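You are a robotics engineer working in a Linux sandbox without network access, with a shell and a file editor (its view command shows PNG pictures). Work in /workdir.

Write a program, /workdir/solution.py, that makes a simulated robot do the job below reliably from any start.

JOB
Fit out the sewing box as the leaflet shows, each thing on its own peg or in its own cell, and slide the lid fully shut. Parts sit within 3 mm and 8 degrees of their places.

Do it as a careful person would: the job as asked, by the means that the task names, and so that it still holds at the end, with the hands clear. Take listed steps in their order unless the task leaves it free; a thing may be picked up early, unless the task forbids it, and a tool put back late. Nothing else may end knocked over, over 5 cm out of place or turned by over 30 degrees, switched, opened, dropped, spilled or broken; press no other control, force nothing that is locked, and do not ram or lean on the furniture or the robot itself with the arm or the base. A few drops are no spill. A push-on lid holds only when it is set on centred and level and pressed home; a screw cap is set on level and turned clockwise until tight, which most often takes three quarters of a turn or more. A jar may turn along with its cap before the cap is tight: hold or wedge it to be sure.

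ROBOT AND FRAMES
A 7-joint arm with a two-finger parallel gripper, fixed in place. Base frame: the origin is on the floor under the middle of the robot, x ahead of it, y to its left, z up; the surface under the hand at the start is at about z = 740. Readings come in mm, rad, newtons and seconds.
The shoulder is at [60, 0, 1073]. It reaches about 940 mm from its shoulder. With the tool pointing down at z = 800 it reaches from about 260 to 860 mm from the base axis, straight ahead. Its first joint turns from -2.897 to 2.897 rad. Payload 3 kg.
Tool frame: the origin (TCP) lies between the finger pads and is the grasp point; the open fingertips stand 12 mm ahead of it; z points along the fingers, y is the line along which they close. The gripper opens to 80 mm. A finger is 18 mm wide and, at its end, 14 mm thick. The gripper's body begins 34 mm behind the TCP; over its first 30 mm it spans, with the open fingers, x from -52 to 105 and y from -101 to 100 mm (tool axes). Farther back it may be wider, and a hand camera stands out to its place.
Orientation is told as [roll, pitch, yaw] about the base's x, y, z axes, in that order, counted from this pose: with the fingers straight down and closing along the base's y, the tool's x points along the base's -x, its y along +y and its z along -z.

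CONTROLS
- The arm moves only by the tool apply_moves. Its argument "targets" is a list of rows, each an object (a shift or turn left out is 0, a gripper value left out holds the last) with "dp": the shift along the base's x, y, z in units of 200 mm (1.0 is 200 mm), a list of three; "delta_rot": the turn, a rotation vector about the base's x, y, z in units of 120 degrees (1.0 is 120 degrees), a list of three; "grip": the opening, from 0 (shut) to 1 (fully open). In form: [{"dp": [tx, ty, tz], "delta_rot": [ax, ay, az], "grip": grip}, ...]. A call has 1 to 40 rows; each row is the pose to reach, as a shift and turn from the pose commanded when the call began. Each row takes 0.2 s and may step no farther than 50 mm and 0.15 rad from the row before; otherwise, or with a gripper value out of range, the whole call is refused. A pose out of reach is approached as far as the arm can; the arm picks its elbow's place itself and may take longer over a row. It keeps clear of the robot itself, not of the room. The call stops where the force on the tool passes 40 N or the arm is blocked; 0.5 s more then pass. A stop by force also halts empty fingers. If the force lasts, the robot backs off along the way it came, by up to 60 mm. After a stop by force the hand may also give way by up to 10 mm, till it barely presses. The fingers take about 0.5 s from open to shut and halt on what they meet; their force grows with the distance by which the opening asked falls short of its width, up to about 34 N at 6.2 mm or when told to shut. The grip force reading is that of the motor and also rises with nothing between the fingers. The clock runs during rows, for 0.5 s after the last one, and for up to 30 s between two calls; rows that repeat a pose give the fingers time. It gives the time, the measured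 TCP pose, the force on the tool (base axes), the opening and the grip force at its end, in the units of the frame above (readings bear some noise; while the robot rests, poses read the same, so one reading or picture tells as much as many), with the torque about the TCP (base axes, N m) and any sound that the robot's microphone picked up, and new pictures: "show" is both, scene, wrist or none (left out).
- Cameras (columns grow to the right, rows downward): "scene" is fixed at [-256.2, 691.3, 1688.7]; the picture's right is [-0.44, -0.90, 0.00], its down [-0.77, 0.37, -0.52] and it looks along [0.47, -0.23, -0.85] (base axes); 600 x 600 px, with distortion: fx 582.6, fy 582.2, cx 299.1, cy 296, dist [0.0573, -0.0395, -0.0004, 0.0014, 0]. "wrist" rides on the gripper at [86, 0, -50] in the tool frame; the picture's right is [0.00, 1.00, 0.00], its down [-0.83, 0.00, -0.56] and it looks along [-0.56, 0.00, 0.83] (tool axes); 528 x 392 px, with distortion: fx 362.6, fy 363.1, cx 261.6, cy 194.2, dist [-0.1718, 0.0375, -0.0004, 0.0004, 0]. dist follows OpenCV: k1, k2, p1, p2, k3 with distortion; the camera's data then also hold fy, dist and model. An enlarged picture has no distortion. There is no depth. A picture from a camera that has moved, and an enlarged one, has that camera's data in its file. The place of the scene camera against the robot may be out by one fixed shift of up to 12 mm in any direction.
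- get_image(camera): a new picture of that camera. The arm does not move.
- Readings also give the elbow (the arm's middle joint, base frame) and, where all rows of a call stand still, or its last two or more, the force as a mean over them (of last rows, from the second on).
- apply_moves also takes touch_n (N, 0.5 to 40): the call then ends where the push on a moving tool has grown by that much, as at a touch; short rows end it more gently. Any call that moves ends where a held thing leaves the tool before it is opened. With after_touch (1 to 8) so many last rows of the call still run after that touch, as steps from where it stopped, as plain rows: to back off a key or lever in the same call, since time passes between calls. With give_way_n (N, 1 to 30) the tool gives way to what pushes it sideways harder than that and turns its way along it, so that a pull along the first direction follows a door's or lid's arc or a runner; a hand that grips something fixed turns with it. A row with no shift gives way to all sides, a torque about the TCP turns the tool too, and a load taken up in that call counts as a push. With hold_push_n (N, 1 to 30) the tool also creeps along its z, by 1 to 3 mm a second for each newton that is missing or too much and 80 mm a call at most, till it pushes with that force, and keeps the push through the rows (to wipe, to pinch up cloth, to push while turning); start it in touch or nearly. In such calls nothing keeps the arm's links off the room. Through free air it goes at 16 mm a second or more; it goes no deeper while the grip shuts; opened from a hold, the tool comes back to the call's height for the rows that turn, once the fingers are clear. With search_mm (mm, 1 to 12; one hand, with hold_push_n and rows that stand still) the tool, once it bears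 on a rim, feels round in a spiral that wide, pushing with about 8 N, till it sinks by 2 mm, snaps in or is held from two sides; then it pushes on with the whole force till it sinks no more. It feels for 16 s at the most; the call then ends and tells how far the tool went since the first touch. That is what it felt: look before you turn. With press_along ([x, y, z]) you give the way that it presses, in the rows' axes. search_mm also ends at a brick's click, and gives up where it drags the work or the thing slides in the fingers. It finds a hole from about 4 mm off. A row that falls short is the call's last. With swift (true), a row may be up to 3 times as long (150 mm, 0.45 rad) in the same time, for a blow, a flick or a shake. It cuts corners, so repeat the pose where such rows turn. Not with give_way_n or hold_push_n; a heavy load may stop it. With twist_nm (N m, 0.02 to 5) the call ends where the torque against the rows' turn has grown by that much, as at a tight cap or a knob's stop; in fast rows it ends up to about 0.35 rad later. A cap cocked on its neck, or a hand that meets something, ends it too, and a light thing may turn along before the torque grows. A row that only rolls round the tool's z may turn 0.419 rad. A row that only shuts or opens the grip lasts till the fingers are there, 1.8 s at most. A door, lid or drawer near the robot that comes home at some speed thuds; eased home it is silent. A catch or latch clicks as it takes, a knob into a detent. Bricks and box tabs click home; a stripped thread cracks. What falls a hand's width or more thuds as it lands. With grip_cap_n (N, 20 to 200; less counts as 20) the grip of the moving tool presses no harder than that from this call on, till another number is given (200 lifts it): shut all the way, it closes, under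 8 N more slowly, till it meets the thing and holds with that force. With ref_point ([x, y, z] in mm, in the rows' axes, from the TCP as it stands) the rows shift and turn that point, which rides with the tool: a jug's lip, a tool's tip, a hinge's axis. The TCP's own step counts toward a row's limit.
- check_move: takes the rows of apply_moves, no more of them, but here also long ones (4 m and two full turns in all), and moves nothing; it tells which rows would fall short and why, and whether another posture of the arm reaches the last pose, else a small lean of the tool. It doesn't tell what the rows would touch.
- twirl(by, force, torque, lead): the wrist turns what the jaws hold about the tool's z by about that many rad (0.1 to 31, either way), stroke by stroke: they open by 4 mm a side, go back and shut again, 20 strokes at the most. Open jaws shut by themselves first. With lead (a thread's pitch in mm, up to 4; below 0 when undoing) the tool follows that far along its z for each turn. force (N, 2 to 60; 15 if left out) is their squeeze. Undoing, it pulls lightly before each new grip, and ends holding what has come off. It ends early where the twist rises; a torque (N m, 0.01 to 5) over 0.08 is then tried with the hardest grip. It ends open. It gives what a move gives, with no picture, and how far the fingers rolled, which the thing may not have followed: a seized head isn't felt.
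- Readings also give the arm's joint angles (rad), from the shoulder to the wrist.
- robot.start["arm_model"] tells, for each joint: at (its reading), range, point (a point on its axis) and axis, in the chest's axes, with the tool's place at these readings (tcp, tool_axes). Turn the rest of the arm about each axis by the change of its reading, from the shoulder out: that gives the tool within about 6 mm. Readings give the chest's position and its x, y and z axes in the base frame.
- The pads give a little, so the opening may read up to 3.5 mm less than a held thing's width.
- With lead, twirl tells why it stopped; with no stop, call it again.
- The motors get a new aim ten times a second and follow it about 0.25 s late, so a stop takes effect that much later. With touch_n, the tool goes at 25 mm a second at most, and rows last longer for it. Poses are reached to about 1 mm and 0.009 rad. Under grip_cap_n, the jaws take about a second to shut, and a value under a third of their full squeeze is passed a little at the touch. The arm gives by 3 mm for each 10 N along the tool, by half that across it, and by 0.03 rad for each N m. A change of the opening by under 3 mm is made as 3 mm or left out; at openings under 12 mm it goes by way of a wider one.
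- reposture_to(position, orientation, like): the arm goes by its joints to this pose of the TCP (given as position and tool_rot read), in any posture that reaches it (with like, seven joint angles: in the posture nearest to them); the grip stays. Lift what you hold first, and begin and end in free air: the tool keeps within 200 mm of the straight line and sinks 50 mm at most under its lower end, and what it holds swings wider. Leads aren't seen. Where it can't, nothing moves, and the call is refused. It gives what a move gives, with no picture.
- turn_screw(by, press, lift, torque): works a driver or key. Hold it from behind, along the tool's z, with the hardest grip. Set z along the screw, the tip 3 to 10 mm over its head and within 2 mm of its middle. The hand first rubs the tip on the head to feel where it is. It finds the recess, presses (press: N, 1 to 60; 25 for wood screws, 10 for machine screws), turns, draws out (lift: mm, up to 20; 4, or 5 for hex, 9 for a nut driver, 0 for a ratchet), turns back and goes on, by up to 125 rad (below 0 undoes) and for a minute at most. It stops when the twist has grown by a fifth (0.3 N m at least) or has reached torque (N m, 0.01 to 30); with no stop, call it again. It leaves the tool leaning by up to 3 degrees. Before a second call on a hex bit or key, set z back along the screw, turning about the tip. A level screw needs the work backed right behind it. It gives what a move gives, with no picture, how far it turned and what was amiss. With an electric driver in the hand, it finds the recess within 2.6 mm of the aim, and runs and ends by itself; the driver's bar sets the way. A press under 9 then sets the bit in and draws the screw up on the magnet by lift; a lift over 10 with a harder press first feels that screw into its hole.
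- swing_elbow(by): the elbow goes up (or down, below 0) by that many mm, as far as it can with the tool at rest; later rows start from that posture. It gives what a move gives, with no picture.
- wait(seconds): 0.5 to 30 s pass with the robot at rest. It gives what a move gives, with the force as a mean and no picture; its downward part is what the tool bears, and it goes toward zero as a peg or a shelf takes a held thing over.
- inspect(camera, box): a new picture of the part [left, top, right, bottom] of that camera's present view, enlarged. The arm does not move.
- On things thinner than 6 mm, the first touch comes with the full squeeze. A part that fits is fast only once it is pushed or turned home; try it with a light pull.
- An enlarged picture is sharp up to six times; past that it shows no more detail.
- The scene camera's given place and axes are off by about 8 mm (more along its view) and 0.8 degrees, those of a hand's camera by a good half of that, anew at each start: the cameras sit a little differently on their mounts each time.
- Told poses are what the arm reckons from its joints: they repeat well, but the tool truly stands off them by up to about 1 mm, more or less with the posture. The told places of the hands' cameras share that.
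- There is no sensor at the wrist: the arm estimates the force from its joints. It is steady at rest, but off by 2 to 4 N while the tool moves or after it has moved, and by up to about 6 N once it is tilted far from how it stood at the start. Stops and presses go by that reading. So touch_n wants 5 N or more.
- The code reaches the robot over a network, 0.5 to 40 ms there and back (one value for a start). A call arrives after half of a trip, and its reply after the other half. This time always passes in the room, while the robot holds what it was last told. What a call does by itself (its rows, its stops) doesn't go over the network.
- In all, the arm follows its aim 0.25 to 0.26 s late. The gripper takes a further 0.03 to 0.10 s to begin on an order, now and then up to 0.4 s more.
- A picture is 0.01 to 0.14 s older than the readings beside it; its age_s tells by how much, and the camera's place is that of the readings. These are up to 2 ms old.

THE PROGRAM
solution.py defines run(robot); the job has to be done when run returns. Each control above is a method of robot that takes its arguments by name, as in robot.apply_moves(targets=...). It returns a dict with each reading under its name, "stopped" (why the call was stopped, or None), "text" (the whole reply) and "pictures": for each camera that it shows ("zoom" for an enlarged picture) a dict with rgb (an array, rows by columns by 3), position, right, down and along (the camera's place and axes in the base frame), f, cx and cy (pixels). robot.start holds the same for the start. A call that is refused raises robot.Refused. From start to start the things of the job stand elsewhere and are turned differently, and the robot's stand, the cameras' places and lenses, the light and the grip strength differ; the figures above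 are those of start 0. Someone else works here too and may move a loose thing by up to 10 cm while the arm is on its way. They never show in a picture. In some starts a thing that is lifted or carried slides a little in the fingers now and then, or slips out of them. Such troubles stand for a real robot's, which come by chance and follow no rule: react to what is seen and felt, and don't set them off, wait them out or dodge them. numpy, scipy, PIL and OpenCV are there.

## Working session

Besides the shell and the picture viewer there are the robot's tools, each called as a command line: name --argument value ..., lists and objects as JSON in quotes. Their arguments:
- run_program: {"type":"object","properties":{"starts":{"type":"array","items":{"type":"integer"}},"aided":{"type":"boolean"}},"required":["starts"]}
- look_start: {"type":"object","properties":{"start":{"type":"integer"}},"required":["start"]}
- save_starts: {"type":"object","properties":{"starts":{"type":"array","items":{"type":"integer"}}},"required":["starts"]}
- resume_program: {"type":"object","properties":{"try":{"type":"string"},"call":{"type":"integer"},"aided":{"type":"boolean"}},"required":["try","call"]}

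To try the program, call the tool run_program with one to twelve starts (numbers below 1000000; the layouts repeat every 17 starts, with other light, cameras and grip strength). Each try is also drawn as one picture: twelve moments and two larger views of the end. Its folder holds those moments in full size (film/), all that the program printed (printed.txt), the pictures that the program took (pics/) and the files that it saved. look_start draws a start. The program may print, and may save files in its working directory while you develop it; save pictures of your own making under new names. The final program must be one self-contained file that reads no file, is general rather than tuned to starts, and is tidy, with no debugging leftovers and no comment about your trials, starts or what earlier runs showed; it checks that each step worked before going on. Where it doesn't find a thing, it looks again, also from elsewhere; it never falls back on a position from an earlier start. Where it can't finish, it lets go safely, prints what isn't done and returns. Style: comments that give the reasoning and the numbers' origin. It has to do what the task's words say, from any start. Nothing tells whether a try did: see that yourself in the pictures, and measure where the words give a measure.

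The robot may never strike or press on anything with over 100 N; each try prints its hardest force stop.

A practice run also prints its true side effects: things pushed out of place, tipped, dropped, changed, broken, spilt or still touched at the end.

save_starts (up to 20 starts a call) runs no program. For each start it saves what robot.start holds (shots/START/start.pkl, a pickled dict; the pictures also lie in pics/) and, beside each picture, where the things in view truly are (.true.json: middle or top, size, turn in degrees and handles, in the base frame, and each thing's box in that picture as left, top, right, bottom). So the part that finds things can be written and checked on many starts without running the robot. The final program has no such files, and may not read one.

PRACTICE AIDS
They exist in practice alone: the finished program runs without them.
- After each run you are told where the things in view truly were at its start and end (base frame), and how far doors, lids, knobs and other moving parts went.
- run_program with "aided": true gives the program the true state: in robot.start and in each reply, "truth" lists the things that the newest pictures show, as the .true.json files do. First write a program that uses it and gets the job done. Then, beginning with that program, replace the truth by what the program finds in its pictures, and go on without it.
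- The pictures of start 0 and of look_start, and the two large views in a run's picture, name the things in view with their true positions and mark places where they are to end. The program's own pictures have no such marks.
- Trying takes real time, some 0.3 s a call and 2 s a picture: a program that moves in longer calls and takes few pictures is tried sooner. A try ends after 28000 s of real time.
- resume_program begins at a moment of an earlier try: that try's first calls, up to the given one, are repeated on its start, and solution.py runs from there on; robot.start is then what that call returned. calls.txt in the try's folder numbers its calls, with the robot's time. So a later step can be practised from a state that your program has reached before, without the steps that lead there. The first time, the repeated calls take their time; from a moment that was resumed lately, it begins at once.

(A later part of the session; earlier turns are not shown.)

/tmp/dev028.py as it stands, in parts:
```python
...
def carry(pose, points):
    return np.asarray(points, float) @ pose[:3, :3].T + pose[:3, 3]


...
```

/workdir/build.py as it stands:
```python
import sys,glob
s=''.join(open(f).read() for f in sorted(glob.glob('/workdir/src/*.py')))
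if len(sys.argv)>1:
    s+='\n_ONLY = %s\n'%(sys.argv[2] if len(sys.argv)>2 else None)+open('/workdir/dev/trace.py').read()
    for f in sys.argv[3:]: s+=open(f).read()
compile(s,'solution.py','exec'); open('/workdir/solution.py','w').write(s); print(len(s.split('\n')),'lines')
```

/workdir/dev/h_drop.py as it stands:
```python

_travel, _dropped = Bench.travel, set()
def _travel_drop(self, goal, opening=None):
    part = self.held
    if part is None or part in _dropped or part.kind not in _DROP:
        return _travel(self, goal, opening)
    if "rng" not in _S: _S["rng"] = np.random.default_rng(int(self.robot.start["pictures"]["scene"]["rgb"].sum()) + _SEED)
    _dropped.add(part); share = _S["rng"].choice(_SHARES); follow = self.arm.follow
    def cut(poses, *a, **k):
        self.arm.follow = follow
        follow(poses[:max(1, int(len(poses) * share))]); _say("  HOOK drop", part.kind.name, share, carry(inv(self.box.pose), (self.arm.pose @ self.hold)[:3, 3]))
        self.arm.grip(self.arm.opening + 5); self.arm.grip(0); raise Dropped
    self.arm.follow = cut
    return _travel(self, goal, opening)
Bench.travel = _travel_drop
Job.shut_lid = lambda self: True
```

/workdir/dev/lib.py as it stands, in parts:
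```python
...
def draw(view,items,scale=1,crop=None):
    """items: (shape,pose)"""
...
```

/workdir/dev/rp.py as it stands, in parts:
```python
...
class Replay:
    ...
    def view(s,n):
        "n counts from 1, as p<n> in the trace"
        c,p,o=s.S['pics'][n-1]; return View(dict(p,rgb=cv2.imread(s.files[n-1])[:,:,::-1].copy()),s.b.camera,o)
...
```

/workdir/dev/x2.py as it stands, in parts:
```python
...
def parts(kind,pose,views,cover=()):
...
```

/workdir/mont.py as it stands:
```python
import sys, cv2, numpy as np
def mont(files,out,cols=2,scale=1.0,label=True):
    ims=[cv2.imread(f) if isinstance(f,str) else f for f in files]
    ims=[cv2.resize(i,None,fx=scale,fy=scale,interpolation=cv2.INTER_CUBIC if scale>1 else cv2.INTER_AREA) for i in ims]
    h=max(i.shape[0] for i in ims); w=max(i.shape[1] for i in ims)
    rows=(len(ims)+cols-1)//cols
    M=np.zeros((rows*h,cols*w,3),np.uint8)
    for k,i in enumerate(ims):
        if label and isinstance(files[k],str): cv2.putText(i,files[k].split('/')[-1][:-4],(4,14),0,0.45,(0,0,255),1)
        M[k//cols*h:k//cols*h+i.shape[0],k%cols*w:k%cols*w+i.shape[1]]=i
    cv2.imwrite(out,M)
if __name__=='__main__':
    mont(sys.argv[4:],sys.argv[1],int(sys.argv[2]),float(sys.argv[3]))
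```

View /workdir/v/a.png

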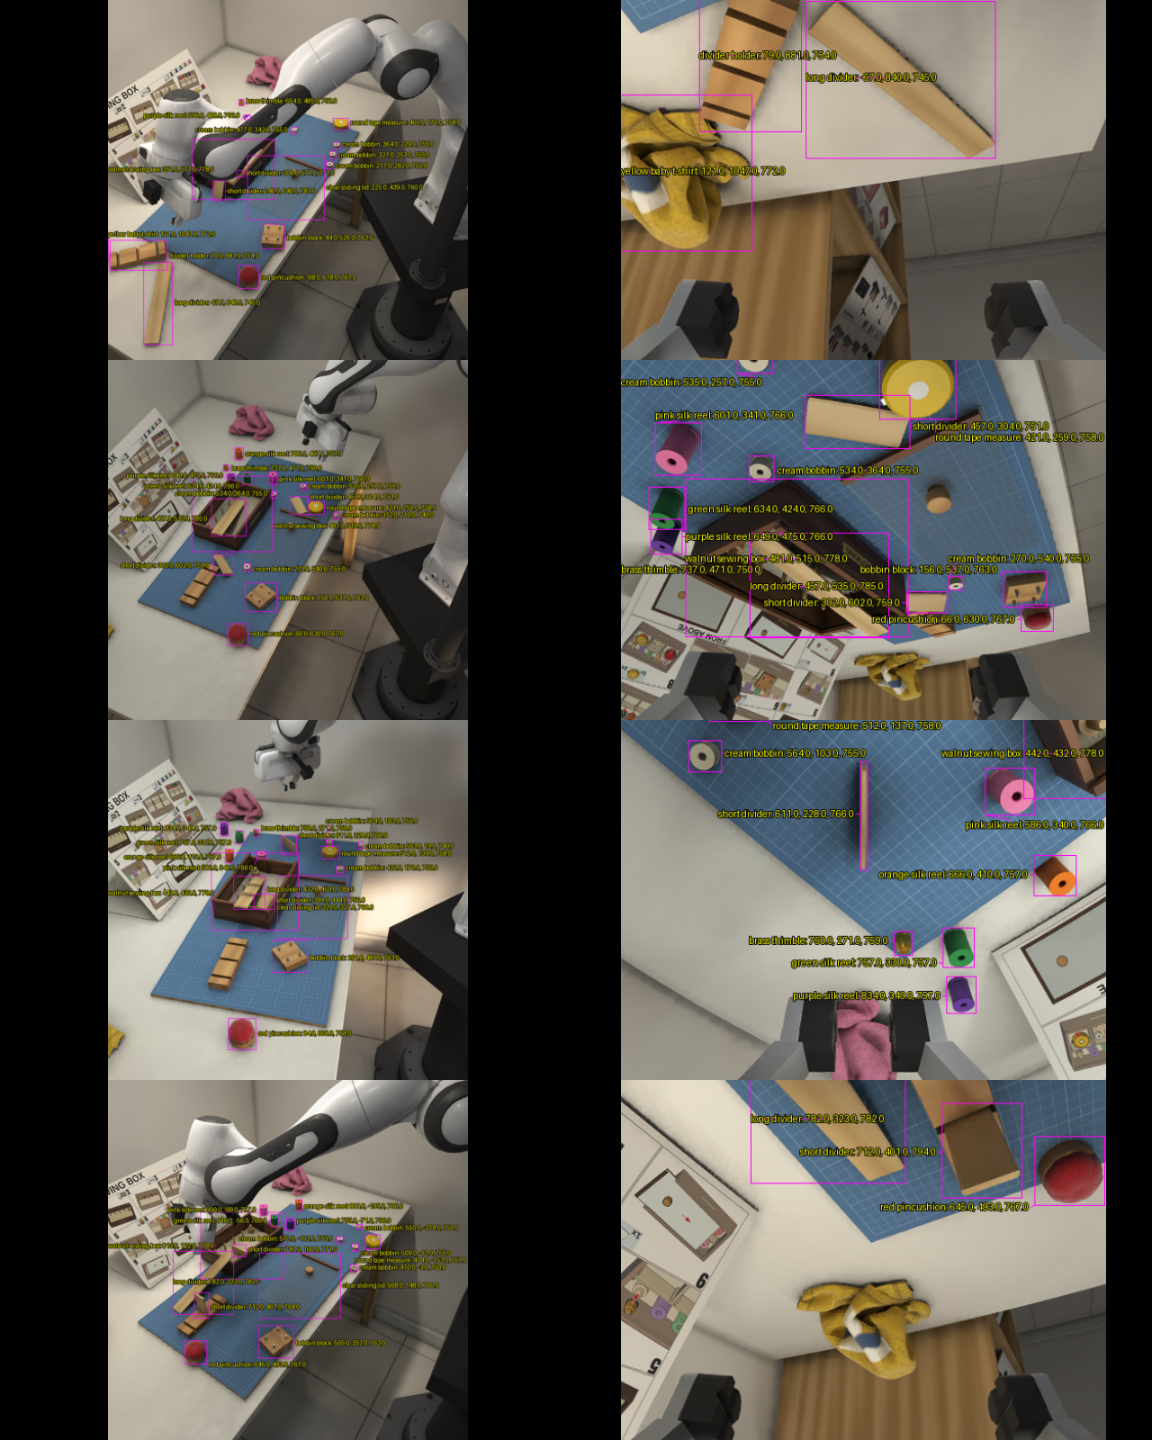

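```bash
cd /workdir && echo '_DROP, _SHARES, _SEED = (BLOCK, TAPE, CUSHION, THIMBLE, BOBBIN), (0.1, 0.4, 0.7, 1.0), 0' > dev/h_b.py && python3 build.py dev "[0,1,2,3,7,8,9,13,14]" dev/h_drop.py dev/h_b.py
```

```text
2424 lines
```

run_program --starts '[34,35,36,38,43,44]' --aided true

```text
start 34: the program ran to its end; ended at 724 s after 355 calls; force stops 0; side effects: none; picture: runs/030_start34/film.png
truly, at the start (base frame, mm): walnut sewing box middle [352.0, 571.0, 778.0], turned -45.0 degrees; long divider middle [45.0, 808.0, 757.0], turned -136.0 degrees; short divider middle [147.0, 719.0, 772.0], turned 45.0 degrees; short divider middle [183.0, 684.0, 772.0], turned 45.0 degrees; pink silk reel middle [584.0, 426.0, 766.0], turned -177.0 degrees; orange silk reel middle [483.0, 467.0, 766.0], turned 160.0 degrees; green silk reel middle [521.0, 532.0, 766.0], turned 132.0 degrees; purple silk reel middle [556.0, 488.0, 766.0], turned 133.0 degrees; brass thimble middle [694.0, 485.0, 750.0], turned -154.0 degrees; bobbin block middle [44.0, 526.0, 763.0], turned -111.0 degrees; cream bobbin middle [477.0, 342.0, 755.0], turned -30.0 degrees; cream bobbin middle [364.0, 229.0, 755.0], turned -158.0 degrees; cream bobbin middle [277.0, 282.0, 755.0], turned 14.0 degrees; cream bobbin middle [321.0, 257.0, 755.0], turned 167.0 degrees; red pincushion middle [-68.0, 618.0, 767.0], turned -21.0 degrees; round tape measure middle [465.0, 176.0, 758.0], turned 50.0 degrees
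truly, at the end (base frame, mm): walnut sewing box middle [350.0, 571.0, 778.0], turned -44.0 degrees; long divider middle [359.0, 581.0, 771.0], turned -44.0 degrees; short divider middle [305.0, 578.0, 771.0], turned 46.0 degrees; short divider middle [358.0, 527.0, 771.0], turned 46.0 degrees; pink silk reel middle [320.0, 661.0, 771.0], turned 79.0 degrees; orange silk reel middle [483.0, 467.0, 766.0], turned 160.0 degrees; green silk reel middle [521.0, 532.0, 766.0], turned 132.0 degrees; purple silk reel middle [556.0, 488.0, 766.0], turned 133.0 degrees; brass thimble middle [440.0, 544.0, 780.0], turned -179.0 degrees; bobbin block middle [331.0, 552.0, 768.0], turned 137.0 degrees; cream bobbin middle [477.0, 342.0, 755.0], turned -30.0 degrees; cream bobbin middle [364.0, 229.0, 755.0], turned -158.0 degrees; cream bobbin middle [277.0, 282.0, 755.0], turned 14.0 degrees; cream bobbin middle [333.0, 577.0, 778.0], turned 113.0 degrees; red pincushion middle [278.0, 604.0, 772.0], turned 120.0 degrees; round tape measure middle [385.0, 499.0, 763.0], turned -44.0 degrees
Done: all parts are in place and the lid is shut.

start 35: the program ran to its end; ended at 709 s after 357 calls; force stops 0; side effects: none; picture: runs/030_start35/film.png
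truly, at the start (base frame, mm): walnut sewing box middle [390.0, 460.0, 778.0], turned -45.0 degrees; long divider middle [152.0, 644.0, 772.0], turned 45.0 degrees; short divider middle [186.0, 610.0, 772.0], turned 45.0 degrees; short divider middle [221.0, 575.0, 772.0], turned 45.0 degrees; pink silk reel middle [667.0, 254.0, 766.0], turned -7.0 degrees; orange silk reel middle [661.0, 353.0, 752.0], turned 123.0 degrees; green silk reel middle [796.0, 370.0, 757.0], turned -94.0 degrees; purple silk reel middle [503.0, 504.0, 757.0], turned -151.0 degrees; brass thimble middle [518.0, 311.0, 759.0], turned 33.0 degrees; bobbin block middle [146.0, 499.0, 763.0], turned 142.0 degrees; cream bobbin middle [327.0, 182.0, 755.0], turned -158.0 degrees; cream bobbin middle [235.0, 214.0, 746.0], turned -59.0 degrees; cream bobbin middle [454.0, 198.0, 755.0], turned 127.0 degrees; cream bobbin middle [447.0, 18.0, 755.0], turned -136.0 degrees; red pincushion middle [22.0, 598.0, 767.0], turned -75.0 degrees; round tape measure middle [471.0, 132.0, 758.0], turned 53.0 degrees
truly, at the end (base frame, mm): walnut sewing box middle [390.0, 461.0, 778.0], turned -45.0 degrees; long divider middle [399.0, 470.0, 771.0], turned -45.0 degrees; short divider middle [397.0, 416.0, 771.0], turned 45.0 degrees; short divider middle [344.0, 467.0, 771.0], turned -135.0 degrees; pink silk reel middle [361.0, 551.0, 771.0], turned 83.0 degrees; orange silk reel middle [661.0, 353.0, 752.0], turned 123.0 degrees; green silk reel middle [796.0, 370.0, 757.0], turned -94.0 degrees; purple silk reel middle [503.0, 504.0, 757.0], turned -151.0 degrees; brass thimble middle [479.0, 432.0, 780.0], turned -27.0 degrees; bobbin block middle [369.0, 442.0, 768.0], turned -44.0 degrees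; cream bobbin middle [327.0, 182.0, 755.0], turned -158.0 degrees; cream bobbin middle [235.0, 214.0, 746.0], turned -59.0 degrees; cream bobbin middle [371.0, 466.0, 778.0], turned 71.0 degrees; cream bobbin middle [447.0, 18.0, 755.0], turned -136.0 degrees; red pincushion middle [317.0, 493.0, 772.0], turned 70.0 degrees; round tape measure middle [423.0, 389.0, 763.0], turned -45.0 degrees
Done: all parts are in place and the lid is shut.

start 36: the program ran to its end; ended at 1402 s after 726 calls; force stops 0; side effects: none; picture: runs/030_start36/film.png
truly, at the start (base frame, mm): walnut sewing box middle [460.0, 531.0, 778.0], turned -45.0 degrees; long divider middle [190.0, 725.0, 766.0], turned -115.0 degrees; short divider middle [257.0, 681.0, 772.0], turned 45.0 degrees; short divider middle [292.0, 646.0, 772.0], turned 45.0 degrees; pink silk reel middle [601.0, 341.0, 766.0], turned 157.0 degrees; orange silk reel middle [786.0, 407.0, 757.0], turned 26.0 degrees; green silk reel middle [634.0, 424.0, 766.0], turned -128.0 degrees; purple silk reel middle [649.0, 475.0, 766.0], turned -148.0 degrees; brass thimble middle [737.0, 471.0, 750.0], turned 13.0 degrees; bobbin block middle [156.0, 537.0, 763.0], turned -154.0 degrees; cream bobbin middle [270.0, 540.0, 755.0], turned -18.0 degrees; cream bobbin middle [535.0, 257.0, 755.0], turned 69.0 degrees; cream bobbin middle [372.0, 210.0, 749.0], turned -43.0 degrees; cream bobbin middle [534.0, 364.0, 755.0], turned 71.0 degrees; red pincushion middle [66.0, 630.0, 767.0], turned 153.0 degrees; round tape measure middle [421.0, 259.0, 758.0], turned 40.0 degrees
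truly, at the end (base frame, mm): walnut sewing box middle [461.0, 531.0, 778.0], turned -45.0 degrees; long divider middle [469.0, 540.0, 771.0], turned -45.0 degrees; short divider middle [415.0, 538.0, 771.0], turned -135.0 degrees; short divider middle [467.0, 485.0, 771.0], turned 45.0 degrees; pink silk reel middle [432.0, 621.0, 771.0], turned 67.0 degrees; orange silk reel middle [786.0, 407.0, 757.0], turned 26.0 degrees; green silk reel middle [634.0, 424.0, 766.0], turned -128.0 degrees; purple silk reel middle [649.0, 475.0, 766.0], turned -148.0 degrees; brass thimble middle [551.0, 501.0, 780.0], turned -16.0 degrees; bobbin block middle [192.0, 581.0, 767.0], turned 47.0 degrees; cream bobbin middle [272.0, 551.0, 755.0], turned -33.0 degrees; cream bobbin middle [535.0, 257.0, 755.0], turned 69.0 degrees; cream bobbin middle [372.0, 210.0, 749.0], turned -43.0 degrees; cream bobbin middle [534.0, 364.0, 755.0], turned 71.0 degrees; red pincushion middle [389.0, 565.0, 772.0], turned -106.0 degrees; round tape measure middle [166.0, 553.0, 758.0], turned 2.0 degrees
Not done: the bobbin block is not seen in its place; the bobbin is not seen in its place; the tape measure is not seen in its place

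start 38: the program ran to its end; ended at 933 s after 437 calls; force stops 0; side effects: none; picture: runs/030_start38/film.png
truly, at the start (base frame, mm): walnut sewing box middle [460.0, 460.0, 778.0], turned -45.0 degrees; long divider middle [223.0, 644.0, 772.0], turned 45.0 degrees; short divider middle [257.0, 610.0, 772.0], turned 45.0 degrees; short divider middle [292.0, 575.0, 772.0], turned 45.0 degrees; pink silk reel middle [586.0, 340.0, 766.0], turned 42.0 degrees; orange silk reel middle [666.0, 410.0, 757.0], turned -121.0 degrees; green silk reel middle [757.0, 330.0, 757.0], turned -98.0 degrees; purple silk reel middle [834.0, 349.0, 757.0], turned 65.0 degrees; brass thimble middle [750.0, 271.0, 759.0], turned -30.0 degrees; bobbin block middle [201.0, 486.0, 763.0], turned -92.0 degrees; cream bobbin middle [503.0, 289.0, 755.0], turned -111.0 degrees; cream bobbin middle [421.0, 170.0, 755.0], turned -162.0 degrees; cream bobbin middle [564.0, 103.0, 755.0], turned -159.0 degrees; cream bobbin middle [503.0, 19.0, 749.0], turned -51.0 degrees; red pincushion middle [84.0, 668.0, 758.0], turned -58.0 degrees; round tape measure middle [512.0, 137.0, 758.0], turned -109.0 degrees
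truly, at the end (base frame, mm): walnut sewing box middle [459.0, 461.0, 778.0], turned -45.0 degrees; long divider middle [468.0, 470.0, 771.0], turned -45.0 degrees; short divider middle [414.0, 467.0, 771.0], turned 45.0 degrees; short divider middle [467.0, 416.0, 771.0], turned 45.0 degrees; pink silk reel middle [430.0, 551.0, 771.0], turned 163.0 degrees; orange silk reel middle [666.0, 410.0, 757.0], turned -121.0 degrees; green silk reel middle [757.0, 330.0, 757.0], turned -98.0 degrees; purple silk reel middle [834.0, 349.0, 757.0], turned 65.0 degrees; brass thimble middle [549.0, 432.0, 780.0], turned 55.0 degrees; bobbin block middle [440.0, 442.0, 768.0], turned 136.0 degrees; cream bobbin middle [503.0, 289.0, 755.0], turned -111.0 degrees; cream bobbin middle [421.0, 170.0, 755.0], turned -162.0 degrees; cream bobbin middle [481.0, 373.0, 763.0], turned -44.0 degrees; cream bobbin middle [503.0, 19.0, 749.0], turned -51.0 degrees; red pincushion middle [387.0, 494.0, 772.0], turned 77.0 degrees; round tape measure middle [504.0, 397.0, 763.0], turned -50.0 degrees
Not done: the bobbin is not seen in its place; the tape measure is not seen in its place; the lid is not shut

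start 43: the program ran to its end; ended at 735 s after 353 calls; force stops 0; side effects: none; picture: runs/030_start43/film.png
truly, at the start (base frame, mm): walnut sewing box middle [460.0, 531.0, 778.0], turned -45.0 degrees; long divider middle [157.0, 780.0, 757.0], turned -123.0 degrees; short divider middle [257.0, 681.0, 772.0], turned 45.0 degrees; short divider middle [292.0, 646.0, 772.0], turned 45.0 degrees; pink silk reel middle [754.0, 344.0, 766.0], turned 14.0 degrees; orange silk reel middle [561.0, 368.0, 766.0], turned -146.0 degrees; green silk reel middle [780.0, 412.0, 757.0], turned -48.0 degrees; purple silk reel middle [731.0, 439.0, 757.0], turned 109.0 degrees; brass thimble middle [612.0, 419.0, 759.0], turned -15.0 degrees; bobbin block middle [220.0, 535.0, 763.0], turned -29.0 degrees; cream bobbin middle [462.0, 240.0, 755.0], turned -38.0 degrees; cream bobbin middle [429.0, 162.0, 746.0], turned 28.0 degrees; cream bobbin middle [536.0, 331.0, 755.0], turned 81.0 degrees; cream bobbin middle [530.0, 75.0, 746.0], turned 162.0 degrees; red pincushion middle [-3.0, 688.0, 758.0], turned -54.0 degrees; round tape measure middle [384.0, 227.0, 758.0], turned 133.0 degrees
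truly, at the end (base frame, mm): walnut sewing box middle [460.0, 530.0, 778.0], turned -45.0 degrees; long divider middle [468.0, 538.0, 771.0], turned -45.0 degrees; short divider middle [414.0, 537.0, 771.0], turned 45.0 degrees; short divider middle [466.0, 484.0, 771.0], turned -135.0 degrees; pink silk reel middle [431.0, 620.0, 771.0], turned 133.0 degrees; orange silk reel middle [561.0, 368.0, 766.0], turned -146.0 degrees; brass thimble middle [549.0, 500.0, 780.0], turned -90.0 degrees; bobbin block middle [440.0, 510.0, 768.0], turned -45.0 degrees; cream bobbin middle [443.0, 535.0, 778.0], turned -109.0 degrees; cream bobbin middle [429.0, 162.0, 746.0], turned 28.0 degrees; cream bobbin middle [536.0, 331.0, 755.0], turned 81.0 degrees; cream bobbin middle [530.0, 75.0, 746.0], turned 162.0 degrees; red pincushion middle [388.0, 564.0, 772.0], turned 1.0 degrees; round tape measure middle [493.0, 457.0, 763.0], turned -44.0 degrees; clear sliding lid middle [333.0, 400.0, 760.0], turned -45.0 degrees; blue project board middle [398.0, 469.0, 744.0], turned -45.0 degrees
Done: all parts are in place and the lid is shut.

start 44: the program ran to its end; ended at 2776 s after 1558 calls; force stops 0; side effects: none; picture: runs/030_start44/film.png
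truly, at the start (base frame, mm): walnut sewing box middle [460.0, 531.0, 778.0], turned -45.0 degrees; long divider middle [226.0, 795.0, 766.0], turned 25.0 degrees; short divider middle [257.0, 681.0, 772.0], turned 45.0 degrees; short divider middle [292.0, 646.0, 772.0], turned 45.0 degrees; pink silk reel middle [729.0, 387.0, 766.0], turned -77.0 degrees; orange silk reel middle [712.0, 449.0, 752.0], turned -53.0 degrees; green silk reel middle [637.0, 377.0, 766.0], turned 162.0 degrees; purple silk reel middle [779.0, 457.0, 757.0], turned -176.0 degrees; brass thimble middle [662.0, 462.0, 759.0], turned -45.0 degrees; bobbin block middle [217.0, 592.0, 763.0], turned -140.0 degrees; cream bobbin middle [442.0, 153.0, 751.0], turned 157.0 degrees; cream bobbin middle [542.0, 334.0, 755.0], turned -50.0 degrees; cream bobbin middle [490.0, 182.0, 755.0], turned 154.0 degrees; cream bobbin middle [509.0, 99.0, 755.0], turned 124.0 degrees; red pincushion middle [69.0, 626.0, 767.0], turned -166.0 degrees; round tape measure middle [448.0, 238.0, 758.0], turned -94.0 degrees
truly, at the end (base frame, mm): walnut sewing box middle [464.0, 527.0, 778.0], turned -45.0 degrees; green silk reel middle [637.0, 377.0, 766.0], turned 162.0 degrees; purple silk reel middle [779.0, 457.0, 757.0], turned -176.0 degrees; cream bobbin middle [443.0, 153.0, 751.0], turned 152.0 degrees; cream bobbin middle [490.0, 182.0, 755.0], turned 154.0 degrees; cream bobbin middle [509.0, 99.0, 755.0], turned 124.0 degrees; red pincushion middle [187.0, 532.0, 767.0], turned 75.0 degrees; clear sliding lid middle [349.0, 389.0, 760.0], turned 140.0 degrees; divider holder middle [257.0, 681.0, 758.0], turned -45.0 degrees; blue project board middle [399.0, 468.0, 744.0], turned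 -45.0 degrees
Not done: the thimble is not seen in its place; the bobbin block is not seen in its place; the bobbin is not seen in its place; the pincushion is not seen in its place; the lid is not shut
```

```bash
cd /workdir; python3 dev/sm.py 030_start36 | cut -c1-170 | sed -n '4,75p'
```

```text
   ok: lon 60/53 0.7
[147s p26] locate short divider fit0.39 find0.39,0.20 [-250.4 -38.5 20.7] tilt 0 yaw 45 | e [-1.4 0.6 -3.5] tilt 0 yaw 45.0
[147s p26] plan True cost 0.6 grip 0.6 w 5 rooms [10. 10.] (tilt 0 spin 106 r 709) (tilt 0 spin -57 r 645)
[170s p28] hold 0.35 moved [-0.4 0.3 0.] turned [-0.1 0.1 0.6] w 4.0 | e [0. 1.6 -3.2] tilt 1 yaw -135.0
[170s p28] track box True 0.65 [460.1 532.9 748.] -44.9
[179s p28] let go  [0.4 -0.1 -1.6] force [2.3, 1.5, 1.0] q [-9 10 36]
[188s p30] seat short divider fit0.40 find0.40,0.21,0.21 s0.39 HOME err 1.0 mm 0.2 deg [0.5 0.1 -0.9] | e [-0.2 1.7 -1.1] tilt 0 yaw -135.0
[213s p32] locate short divider fit0.49 find0.49 [-199.7 -37.9 22.5] tilt 0 yaw 45 | e [-0.2 0.5 -1.9] tilt 0 yaw 45.0
[213s p32] plan True cost 0.3 grip 0.0 w 5 rooms [6.8 10.] (tilt 0 spin -70 r 687) (tilt 0 spin -50 r 635)
[225s p34] hold 0.31 moved [-0.7 0.4 -1.2] turned [0.5 0.8 0.4] w 4.3 | e [-0.5 1.5 -3.3] tilt 1 yaw 45.0
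[234s p34] let go  [-0.3 0.4 -1.8] force [0.9, 0.4, 2.8] q [-12 14 33]
[242s p36] seat short divider fit0.40 find0.40,0.20,0.17 s0.39 HOME err 0.7 mm 0.2 deg [0.2 -0.1 -0.7] | e [-1.2 1. -1.2] tilt 0 yaw 45.0
   ok: pin 54/52 0.3
[305s p44] locate thimble fit0.57 find0.57 [238.3 152.3 0.4] tilt 3 yaw 0 | e [-1. 1.2 -0.6] tilt 0 yaw 13.0
[305s p44] plan True cost 14.0 grip 1.4 w 16.5 rooms [4.1 1.7] (tilt 30 spin 129 r 819) (tilt 30 spin 89 r 698)
[317s p45] HOOK drop thimble 0.1 [237.9 152.1 52.6]
[319s p45] DROPPED  [154.5 109.3 30.9] force [1.1, 1.2, 0.7] q [13 -28 17]
[333s p49] locate thimble fit0.01 find0.62 fit0.56 [237.7 152.9 0.6] tilt 0 yaw -150 | e [-0.9 2.1 -0.5] tilt 0 yaw 14.0
[333s p49] plan True cost 13.2 grip 1.4 w 16.5 rooms [5.7 1.7] (tilt 30 spin 130 r 819) (tilt 30 spin 89 r 698)
[344s p50] grasp False opening 27.7
[351s p52] locate thimble fit0.57 find0.56 [238.6 152.2 0.8] tilt 3 yaw -150 | e [-0.8 0.9 -0.2] tilt 0 yaw 14.0
[351s p52] plan True cost 13.5 grip 1.4 w 16.5 rooms [4.8 1.7] (tilt 29 spin 129 r 819) (tilt 30 spin 89 r 698)
[368s p54] hold 0.43 moved [-0.1 -0.4 -0.2] turned [-0.1 -1.3 -0.] w 14.8 | e [-0.6 -0.1 -0.6] tilt 3 yaw -16.0
[368s p54] track box True 0.53 [460.3 531. 748.] -44.8
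[379s p54] let go  [0.3 0.2 4.8] force [1.2, 0.6, 1.7] q [-14 -46 19]
[389s p56] track box True 0.66 [460.3 532.6 747.3] -44.7
[389s p56] seat thimble fit0.42 find0.23 s0.37 HOME err 1.1 mm 0.1 deg [0.9 -0.2 -0.6] | e [-0.4 2.3 -0.8] tilt 0 yaw -16.0
[402s p58] locate bobbin block fit0.43 find0.44 [-220.4 -211. 16.5] tilt 0 yaw 26 | e [-0.8 0.7 0.2] tilt 0 yaw -154.0
[402s p58] plan True cost 10.8 grip 1.9 w 36.2 rooms [10. 5.6] (tilt 0 spin -10 r 561) (tilt 0 spin -53 r 658)
[416s p59] HOOK drop bobbin block 0.7 [-78.3 -96.8 71.7]
[418s p59] DROPPED  [-78.7 -70.3 66.9] force [0.9, 1.2, -1.4] q [-5 3 37]
[449s p65] track box True 0.59 [460.6 532.1 748.] -44.7
[547s p91] locate bobbin block find0.21,0.17,0.17 find0.19 fit0.08 find find find NONE 
[557s p93] locate tape measure fit0.59 find0.59 [164. -221.6 9.9] tilt 0 yaw -0 | e [-0.4 0.7 -0.4] tilt 0 yaw 40.0
[562s p95] tab True [164. -221.6 9.9] tilt 0 yaw 126 | e [-47.4 -57.3 -0.4] tilt 0 yaw 45.0
[562s p95] plan False cost 1.4 grip 1.4 w 50 rooms [8.6 8.3] (tilt 0 spin 65 r 444) (tilt 0 spin 106 r 564)
[572s p96] grasp False opening 63.7
[583s p100] locate tape measure fit0.00 find find0.71 fit0.63 [155.6 -147. 9.8] tilt 0 yaw -0 | e [-0.7 1.5 -0.4] tilt 0 yaw 45.0
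[601s p104] tab True [155.6 -147. 9.8] tilt 0 yaw 43 | e [-0.7 1.5 -0.4] tilt 0 yaw 45.0
[601s p104] plan False cost 1.4 grip 1.4 w 50 rooms [7.9 8.3] (tilt 0 spin 20 r 517) (tilt 0 spin -64 r 564)
[620s p105] HOOK drop tape measure 1.0 [-225.6 -192.6 38.1]
[622s p105] DROPPED  [-300.2 -164.6 32.3] force [1.6, -0.1, 0.6] q [21 -21 30]
[634s p109] locate tape measure fit0.01 find0.74 fit0.65 [-223.9 -195. 10.2] tilt 0 yaw 0 | e [-1. 1.7 -0.5] tilt 0 yaw 1.0
[640s p111] tab True [-223.9 -195. 10.2] tilt 0 yaw -1 | e [-1. 1.7 -0.5] tilt 0 yaw 1.0
[640s p111] plan True cost 19.1 grip 2.8 w 50 rooms [9.4 1.8] (tilt 7 spin 15 r 562) (tilt 7 spin 3 r 634)
[649s p112] STOP touch r2o [163.9, 551.7, 814.5] [0.6, 0.0, 2.7] 63.4 []
[651s p112] grasp False opening 63.7
[656s p114] locate tape measure fit0.57 find0.58 [-223.7 -195.2 10.5] tilt 0 yaw 0 | e [-1. 1.3 -0.3] tilt 0 yaw 1.0
[661s p115] tab True [-223.7 -195.2 10.5] tilt 0 yaw 0 | e [-1. 1.3 -0.3] tilt 0 yaw 1.0
[661s p115] plan True cost 23.1 grip 2.8 w 50 rooms [9.7 1.8] (tilt 7 spin 16 r 562) (tilt 7 spin 3 r 634)
[668s p116] STOP touch r2o [163.7, 550.6, 814.5] [-0.9, 0.2, 1.5] 63.7 []
[669s p116] grasp False opening 63.7
[675s p118] locate tape measure fit0.57 find0.57 [-223.8 -194.6 10.] tilt 0 yaw 0 | e [-0.6 1.9 -0.7] tilt 0 yaw 1.0
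[679s p119] tab True [-223.8 -194.6 10.] tilt 0 yaw -1 | e [-0.6 1.9 -0.7] tilt 0 yaw 1.0
[679s p119] plan True cost 25.0 grip 4.9 w 50 rooms [7.3 1.6] (tilt 30 spin 14 r 565) (tilt 30 spin 3 r 637)
[687s p120] STOP touch r2o [160.7, 554.3, 816.1] [-0.3, -0.6, 1.7] 63.7 []
[689s p120] grasp False opening 63.7
[695s p122] locate tape measure fit0.57 find0.58 [-223.6 -195.2 10.4] tilt 0 yaw 0 | e [-1. 1.3 -0.3] tilt 0 yaw 1.0
[699s p123] tab True [-223.6 -195.2 10.4] tilt 0 yaw -1 | e [-1. 1.3 -0.3] tilt 0 yaw 1.0
[699s p123] plan True cost 27.1 grip 2.8 w 50 rooms [9.6 1.8] (tilt 7 spin 15 r 562) (tilt 7 spin 3 r 634)
[707s p124] STOP touch r2o [164.0, 551.0, 814.6] [1.7, -1.5, 1.3] 63.7 []
[708s p124] grasp False opening 63.7
[714s p126] locate tape measure fit0.54 find0.54 [-223.5 -195.2 10.4] tilt 0 yaw 0 | e [-0.9 1.3 -0.3] tilt 0 yaw 1.0
[719s p127] tab True [-223.5 -195.2 10.4] tilt 0 yaw 0 | e [-0.9 1.3 -0.3] tilt 0 yaw 1.0
[719s p127] plan False cost 1.4 grip 1.4 w 50 rooms [8.7 8.3] (tilt 0 spin 36 r 561) (tilt 0 spin -39 r 564)
[727s p128] STOP touch r3o [164.7, 550.6, 813.6] [0.9, 1.2, 0.3] 63.7 []
[728s p128] grasp False opening 63.7
[734s p130] locate tape measure fit0.58 find0.58 [-223.5 -195.3 10.2] tilt 0 yaw 0 | e [-0.9 1.2 -0.5] tilt 0 yaw 1.0
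[738s p131] tab True [-223.5 -195.3 10.2] tilt 0 yaw 0 | e [-0.9 1.2 -0.5] tilt 0 yaw 1.0
[738s p131] plan False cost 1.4 grip 1.4 w 50 rooms [8.6 8.3] (tilt 0 spin 56 r 561) (tilt 0 spin 56 r 564)
[746s p132] STOP touch r3o [164.4, 550.4, 813.8] [0.1, -0.5, -1.5] 63.7 []
[748s p132] grasp False opening 63.7
```

```bash
cd /workdir && python3 dev/sm.py 030_start38 | cut -c1-170 | sed -n '12,62p'
```

```text
[370s p56] HOOK drop bobbin block 1.0 [-0.1 -26.9 72.6]
[372s p56] DROPPED  [-0.2 0.4 66.7] force [2.2, 2.0, 0.7] q [10 -7 34]
[392s p60] locate bobbin block fit0.10 find0.33 fit0.33 HOME err 1.1 mm 0.7 deg [-0.8 0.4 -0.6] | e [-0.9 -0.5 0.4] tilt 0 yaw 136.0
[400s p62] locate bobbin fit0.72 [327.3 -179.9 6.6] tilt 0 yaw -0 | e [-0.5 -1.4 -0.4] tilt 0 yaw -159.0
[400s p62] plan True cost 11.8 grip 4.9 w 20.2 rooms [8.6 1.7] (tilt 0 spin -56 r 514) (tilt 0 spin -35 r 602)
[418s p63] HOOK drop bobbin 0.7 [88.8 -60.1 71.9]
[420s p63] DROPPED  [105.3 -54. 49.] force [1.0, 2.2, 0.8] q [6 -5 30]
[594s p103] locate bobbin find find0.22 fit0.00 find find0.16,0.16 find NONE 
[608s p105] locate tape measure fit0.68 [266. -191.6 9.8] tilt 0 yaw 0 | e [-0.6 -0.7 -0.1] tilt 0 yaw -109.0
[610s p106] tab True [266. -191.6 9.8] tilt 0 yaw -109 | e [-0.6 -0.7 -0.1] tilt 0 yaw -109.0
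[610s p106] plan True cost 18.8 grip 2.8 w 50 rooms [8.2 2.1] (tilt 15 spin -31 r 475) (tilt 15 spin 8 r 582)
[625s p107] HOOK drop tape measure 1.0 [74.1 -27.6 71.9]
[627s p107] DROPPED  [-0.7 -0.1 65.8] force [-0.8, 0.0, -0.2] q [0 -15 49]
[642s p111] locate tape measure fit0.01 find0.59,0.16 fit0.63 [75.9 -14.1 15.] tilt 0 yaw -0 | e [-1. -0.2 0.1] tilt 180 yaw -50.0
[644s p112] tab True [75.9 -14.1 15.] tilt 0 yaw -124 | e [-1. -0.2 0.1] tilt 180 yaw -50.0
[644s p112] plan True cost inf grip 4.9 w 50 rooms [0. 0.] (tilt 30 spin 90 r 599) (tilt 30 spin 168 r 586)
[644s p112] make_room False
[658s p114] locate pincushion fit0.47 find0.47 [-412.5 -118.4 9.7] tilt 0 yaw 0 | e [-0.5 -0.1 0.2] tilt 0 yaw -58.0
[658s p114] plan True cost 20.0 grip 2.8 w 49.6 rooms [8.5 1.6] (tilt 7 spin -53 r 670) (tilt 7 spin -106 r 593)
[674s p115] HOOK drop pincushion 0.4 [-328.8 -96.4 71.8]
[676s p115] DROPPED  [-253.2 -68.2 66.] force [0.3, -0.3, 0.4] q [13 -8 48]
   ok: pin 49/51 0.8
[915s p160] locate bobbin find0.16 find0.28,0.28,0.24 fit0.10 find0.19 find0.39,0.28,0.20 fit0.04 NONE 
[923s p162] locate tape measure fit0.63 [76. -13.8 14.7] tilt 0 yaw -124 | e [-0.6 -0.2 -0.1] tilt 180 yaw -50.0
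[927s p163] tab True [76. -13.8 14.7] tilt 0 yaw -143 | e [-0.6 -0.2 -0.1] tilt 180 yaw -50.0
[927s p163] plan True cost inf grip 4.9 w 50 rooms [0. 0.] (tilt 30 spin 71 r 598) (tilt 30 spin 168 r 586)
[927s p163] make_room False
[927s p163] recheck ['0.5', '1.0', '0.5', '0.3', '0.7', '0.9', 'inf', '13.8', '0.7']
[933s p163] end cpu 266s mem 288 MB
```

```bash
cd /workdir && python3 dev/sm.py 030_start44 | cut -c1-170 | sed -n '4,60p'
```

```text
[260s p42] locate thimble fit0.65 [192. 94.8 10.5] tilt 0 yaw -0 | e [-1. 1.2 -0.] tilt 0 yaw -45.0
[260s p42] plan True cost 10.2 grip 1.4 w 16.5 rooms [8.6 1.4] (tilt 7 spin 82 r 758) (tilt 7 spin -46 r 702)
[277s p43] HOOK drop thimble 1.0 [84.3 43.7 72.6]
[279s p43] DROPPED  [-0.4 1.2 50.] force [1.0, -0.4, 1.0] q [-10 9 59]
[504s p83] locate thimble fit0.11 find0.23,0.22,0.20 find0.28,0.23,0.22 fit0.06 find0.23,0.21 find0.19,0.18,0.18 NONE 
[520s p85] locate bobbin block fit0.60 find0.60 [-215.1 -127.4 14.5] tilt 0 yaw 40 | e [-0.9 0.6 0.4] tilt 0 yaw -140.0
[520s p85] plan True cost 10.8 grip 1.9 w 36.2 rooms [10. 5.5] (tilt 0 spin 11 r 602) (tilt 0 spin -53 r 618)
[535s p86] HOOK drop bobbin block 0.7 [-74.6 -57.3 71.4]
[537s p86] DROPPED  [-74.5 -29.9 65.4] force [1.6, 0.6, 2.1] q [-1 1 37]
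[634s p114] locate bobbin block find find find0.16 fit0.12 find0.17 find0.19,0.19,0.16 NONE 
[646s p116] locate tape measure fit0.72 [198. -216.1 9.5] tilt 0 yaw 0 | e [-0.9 0.7 -0.3] tilt 0 yaw -94.0
[648s p117] tab True [198. -216.1 9.5] tilt 0 yaw -94 | e [-0.9 0.7 -0.3] tilt 0 yaw -94.0
[648s p117] plan True cost 18.8 grip 2.8 w 50 rooms [8.7 1.9] (tilt 7 spin -31 r 456) (tilt 7 spin 3 r 632)
[661s p118] HOOK drop tape measure 0.7 [120.3 -97.5 72.5]
[663s p118] DROPPED  [45.8 -70.3 66.4] force [2.1, 0.5, 0.6] q [12 -14 41]
   ok: tap 69/69 0.7
[715s p129] locate pincushion fit0.48 find0.49 [-343.7 -207.8 17.2] tilt 0 yaw -0 | e [-0.7 0.1 -0.7] tilt 0 yaw -166.0
[715s p129] plan True cost 19.7 grip 2.8 w 49.6 rooms [7.2 1.8] (tilt 7 spin -34 r 629) (tilt 7 spin -110 r 653)
[729s p130] HOOK drop pincushion 0.1 [-343.6 -208.4 71.5]
[731s p130] DROPPED  [-269.2 -180.6 65.8] force [1.8, 0.0, 1.2] q [7 -7 50]
[744s p134] locate pincushion fit0.00 find0.51 fit0.43 [-344.3 -208.3 16.9] tilt 0 yaw 100 | e [-1.4 1.1 -1.] tilt 0 yaw -166.0
[744s p134] plan True cost 19.8 grip 2.8 w 49.6 rooms [6.9 1.8] (tilt 7 spin 66 r 628) (tilt 7 spin 70 r 653)
[762s p136] hold 0.58 moved [-0.3 -0.2 0.4] turned [-0.4 0.3 0.] w 48.6 | e [-1.8 0.5 -0.3] tilt 0 yaw 169.0
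[765s p136] STOP touch r7o [387.8, 565.2, 823.2] [-0.1, -0.4, 3.0] 48.6 []
[766s p137] hold 0.59 moved [-0.1 -0. -0.] turned [-0.3 -0.1 0.] w 48.6 | e [-1.1 0.1 -0.3] tilt 0 yaw 169.0
[769s p137] STOP touch r8o [388.7, 564.6, 824.1] [0.4, 0.2, 1.3] 48.6 []
[771s p138] hold 0.59 moved [-0.1 -0. -0.] turned [-0.2 0. 0.] w 48.6 | e [-1.4 -0.1 -0.7] tilt 1 yaw 169.0
[774s p138] STOP touch r8o [388.3, 566.1, 822.9] [0.1, 1.3, 2.4] 48.6 []
[775s p139] hold 0.59 moved [-0.1 0. -0.] turned [-0.1 -0. 0.] w 48.6 | e [-1.6 0.5 -0.4] tilt 0 yaw 169.0
[778s p139] STOP touch r7o [388.8, 563.1, 824.8] [0.0, 0.4, 2.4] 48.6 []
[780s p140] hold 0.57 moved [-0. 0. -0.] turned [-0.1 0. 0.] w 48.6 | e [-1.3 0.3 -0.5] tilt 1 yaw 169.0
[783s p140] STOP touch r7o [389.7, 564.7, 824.6] [-1.2, -0.1, 3.9] 48.6 []
[784s p141] hold 0.57 moved [-0. -0. -0.] turned [-0. -0. 0.] w 48.6 | e [-2.4 0.4 0.3] tilt 1 yaw 169.0
[787s p141] STOP touch r8o [387.5, 565.1, 822.5] [-1.9, 1.0, 3.5] 48.6 []
[790s p142] hold 0.52 moved [-0. -0. -0.] turned [0. -0. -0.] w 48.6 | e [-1.1 -0.3 -0.6] tilt 0 yaw -156.0
[795s p142] let go  [-119.3 -165.1 -6.4] force [1.5, -0.8, 4.0] q [23 -15 31]
[803s p144] locate pincushion fit0.43 find0.42 [-194.6 -191.8 17.3] tilt 0 yaw -150 | e [-0.6 0.7 -0.5] tilt 0 yaw -156.0
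[803s p144] plan True cost 19.7 grip 2.8 w 49.6 rooms [7.3 1.8] (tilt 7 spin -52 r 546) (tilt 7 spin 70 r 653)
[820s p146] hold 0.58 moved [-0.1 -0.2 0.1] turned [-0.2 -0.1 0.] w 48.6 | e [-0.9 -0.2 0.3] tilt 1 yaw -51.0
[823s p146] STOP touch r8o [387.5, 565.2, 822.0] [-0.4, 0.6, 2.6] 48.6 []
[825s p147] hold 0.59 moved [-0.1 -0. -0.] turned [-0.2 -0. 0.] w 48.6 | e [-1. -0.2 -0.4] tilt 0 yaw -51.0
[828s p147] STOP touch r6o [389.1, 563.8, 824.8] [0.4, 1.8, 2.9] 48.6 []
[829s p148] hold 0.56 moved [-0.1 0. -0.2] turned [-0. 0.2 0.] w 48.6 | e [-1.5 -0. -0.] tilt 1 yaw -51.0
[832s p148] STOP touch r8o [388.5, 566.0, 822.6] [0.6, 1.5, 4.0] 48.6 []
[833s p149] hold 0.58 moved [-0.1 0. -0.1] turned [-0.1 0.1 0.] w 48.6 | e [-1.4 -0. -0.2] tilt 1 yaw -51.0
[836s p149] STOP touch r7o [388.1, 563.4, 824.0] [-1.1, 1.5, 2.6] 48.6 []
[838s p150] hold 0.59 moved [-0. -0. -0.] turned [-0. 0. 0.] w 48.6 | e [-2. 0.7 -0.1] tilt 1 yaw -51.0
[841s p150] STOP touch r7o [389.7, 564.3, 824.7] [-1.0, 0.9, 3.2] 48.6 []
[842s p151] hold 0.59 moved [-0.1 0. -0.1] turned [-0.1 0.1 0.] w 48.6 | e [-1.5 0.4 -0.5] tilt 1 yaw -52.0
[846s p151] STOP touch r8o [387.9, 564.8, 822.6] [-0.7, 1.0, 3.4] 48.6 []
[849s p152] hold 0.50 moved [-0. -0. 0.1] turned [-0. -0.3 0.] w 48.6 | e [-1.2 -0.1 -0.6] tilt 1 yaw -16.0
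[853s p152] let go  [-119.5 -164.7 -6.] force [-0.1, -1.8, 2.6] q [31 -26 33]
[861s p154] locate pincushion fit0.43 find0.43 [-195. -191.6 16.9] tilt 0 yaw -150 | e [-1.5 0.7 -1.2] tilt 0 yaw -16.0
[861s p154] plan True cost 19.9 grip 2.8 w 49.6 rooms [6.6 1.8] (tilt 7 spin -62 r 546) (tilt 7 spin 70 r 653)
[878s p156] hold 0.55 moved [-0.2 -0.1 0.9] turned [-0.2 -0.2 0.] w 48.8 | e [-0.8 0.4 0.3] tilt 1 yaw 99.0
[882s p156] STOP touch r9o [387.8, 564.5, 822.2] [-1.2, 0.9, 2.9] 48.8 []
[883s p157] hold 0.56 moved [0. -0.1 0.2] turned [-0.3 -0.4 0.] w 48.8 | e [-1. 0.2 0.7] tilt 0 yaw 99.0
```

```bash
cd /workdir/dev && cat lib.py | head -60; cat > t1.py <<'E'
from rp import *
for d,pics,names in (('030_start36',(61,65),['block']),('030_start38',(65,70,111),['bobbin','tape']),('030_start44',(45,49,88,92),['thimble','block'])):
    R=Replay(d)
    for e in R.ev:
        if e['name']=='locate' and R.job.bench.parts[e['part']].pose is None or True:
            pass
    last={}
    for e in R.ev:
        if e['pic']>=pics[0]:
            for t in e['truth']:
                if any(n in t['name'] for n in names):
                    B=e['poses'][0]; k=(t['name'],tuple(np.round(carry(inv(B),t['centre'])/3)))
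                    if k not in last: last[k]=1; print(d,e['pic'],t['name'],carry(inv(B),t['centre']).round(),t['tilt'],t['yaw'])
E
OMP_NUM_THREADS=1 timeout 300 python3 t1.py | head -50
```

```text
import sys,pickle,glob,json,time
sys.path.insert(0,'/workdir'); sys.path.insert(0,'/workdir/meas')
from mont import mont
import numpy as np
np.set_printoptions(suppress=True,precision=2,linewidth=220)
def src(upto='z'):
    return ''.join(open(f).read() for f in sorted(glob.glob('/workdir/src/*.py')) if f.split('/')[-1][0]<=upto)
def survey(s):
    d=glob.glob(f'/workdir/runs/01[01]_start{s}')[0]
    L=pickle.load(open(d+'/log.pkl','rb')); D={}; n='start'
    for c,p,*r in L:
        if c=='name': n=p
        else: D.setdefault(n,[]).append(p)
    truth,c,yaw=pickle.load(open(d+'/truth.pkl','rb'))
    return D,truth,c,yaw
def draw(view,items,scale=1,crop=None):
    """items: (shape,pose)"""
    import cv2
    from numpy.linalg import inv
    im=view.rgb[:,:,::-1]; o=np.zeros(2)
    if crop is not None:
        c=view.project(np.array(crop[0],float)); h=int(crop[1]*view.scale(np.array(crop[0],float))); o=np.round(c-h)
        im=cv2.getRectSubPix(np.ascontiguousarray(im),(2*h+1,2*h+1),(float(o[0]+h),float(o[1]+h))); scale=crop[2]/(2*h+1)
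    im=cv2.resize(im,None,fx=scale,fy=scale,interpolation=cv2.INTER_CUBIC)
    for shape,pose in items:
        P=shape.outline((inv(pose)@np.r_[view.eye,1])[:3])[0]; P=P@pose[:3,:3].T+pose[:3,3]; P=P[view.sees(P)]
        for u in view.project(P)-o:
            cv2.circle(im,tuple(np.round(((u+.5)*scale-.5)*16).astype(int)),8,(0,255,0),-1,cv2.LINE_AA,4)
    return im
030_start36 65 bobbin block [ -95. -176.   26.] 134 136.0
030_start36 105 bobbin block [-223. -145.   25.] 134 57.0
030_start36 148 bobbin block [-224. -144.   25.] 134 57.0
030_start36 166 bobbin block [-223. -150.   23.] 150 54.0
030_start36 172 bobbin block [-224. -152.   23.] 150 54.0
030_start36 174 bobbin block [-223. -151.   22.] 150 54.0
030_start36 210 bobbin block [-224. -155.   19.] 167 47.0
030_start38 103 bobbin block [ -1. -26.  20.] 0 136.0
030_start38 103 cream bobbin [152. -89.   7.] 0 -111.0
030_start38 103 cream bobbin [ 178. -232.    7.] 0 -162.0
030_start38 103 cream bobbin [ 77. -41.  15.] 90 -36.0
030_start38 103 cream bobbin [ 343. -281.    1.] 90 -51.0
030_start38 103 round tape measure [ 266. -191.   10.] 0 -109.0
030_start38 107 cream bobbin [ 77. -46.  15.] 90 -44.0
030_start38 107 round tape measure [ 77. -12.  15.] 180 -50.0
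030_start38 111 cream bobbin [ 178. -233.    7.] 0 -162.0
030_start38 121 bobbin block [ -1. -26.  19.] 0 136.0
030_start38 121 round tape measure [ 76. -13.  14.] 180 -50.0
030_start44 83 brass thimble [85. 43. 31.] 0 -165.0
030_start44 83 bobbin block [-214. -127.   14.] 0 -140.0
030_start44 86 bobbin block [-51. -18.  32.] 130 49.0
030_start44 142 bobbin block [-51. -15.  32.] 130 51.0
030_start44 187 brass thimble [84. 43. 32.] 0 -165.0
030_start44 242 bobbin block [-49. -16.  32.] 130 51.0
030_start44 381 brass thimble [84. 44. 31.] 0 -165.0
```

```bash
cd /workdir/dev && cat > t1.py <<'E'
from rp import *
ims=[]
for d,pics,p in (('030_start38',(64,65,75,76),(77,-41,15)),('030_start44',(87,88,98,99),(-51,-18,32)),('030_start36',(60,61,62,63),(-95,-176,26))):
    R=Replay(d); B=[e for e in R.ev if e['pic']<=pics[0]][-1]['poses'][0]
    ims.append(np.hstack([cv2.resize(draw(R.view(n),[],crop=(carry(B,p),75,300)),(300,300)) for n in pics]))
cv2.imwrite('../v/a.png',np.vstack(ims))
E
OMP_NUM_THREADS=1 timeout 300 python3 t1.py
```

```text
(no output)
```

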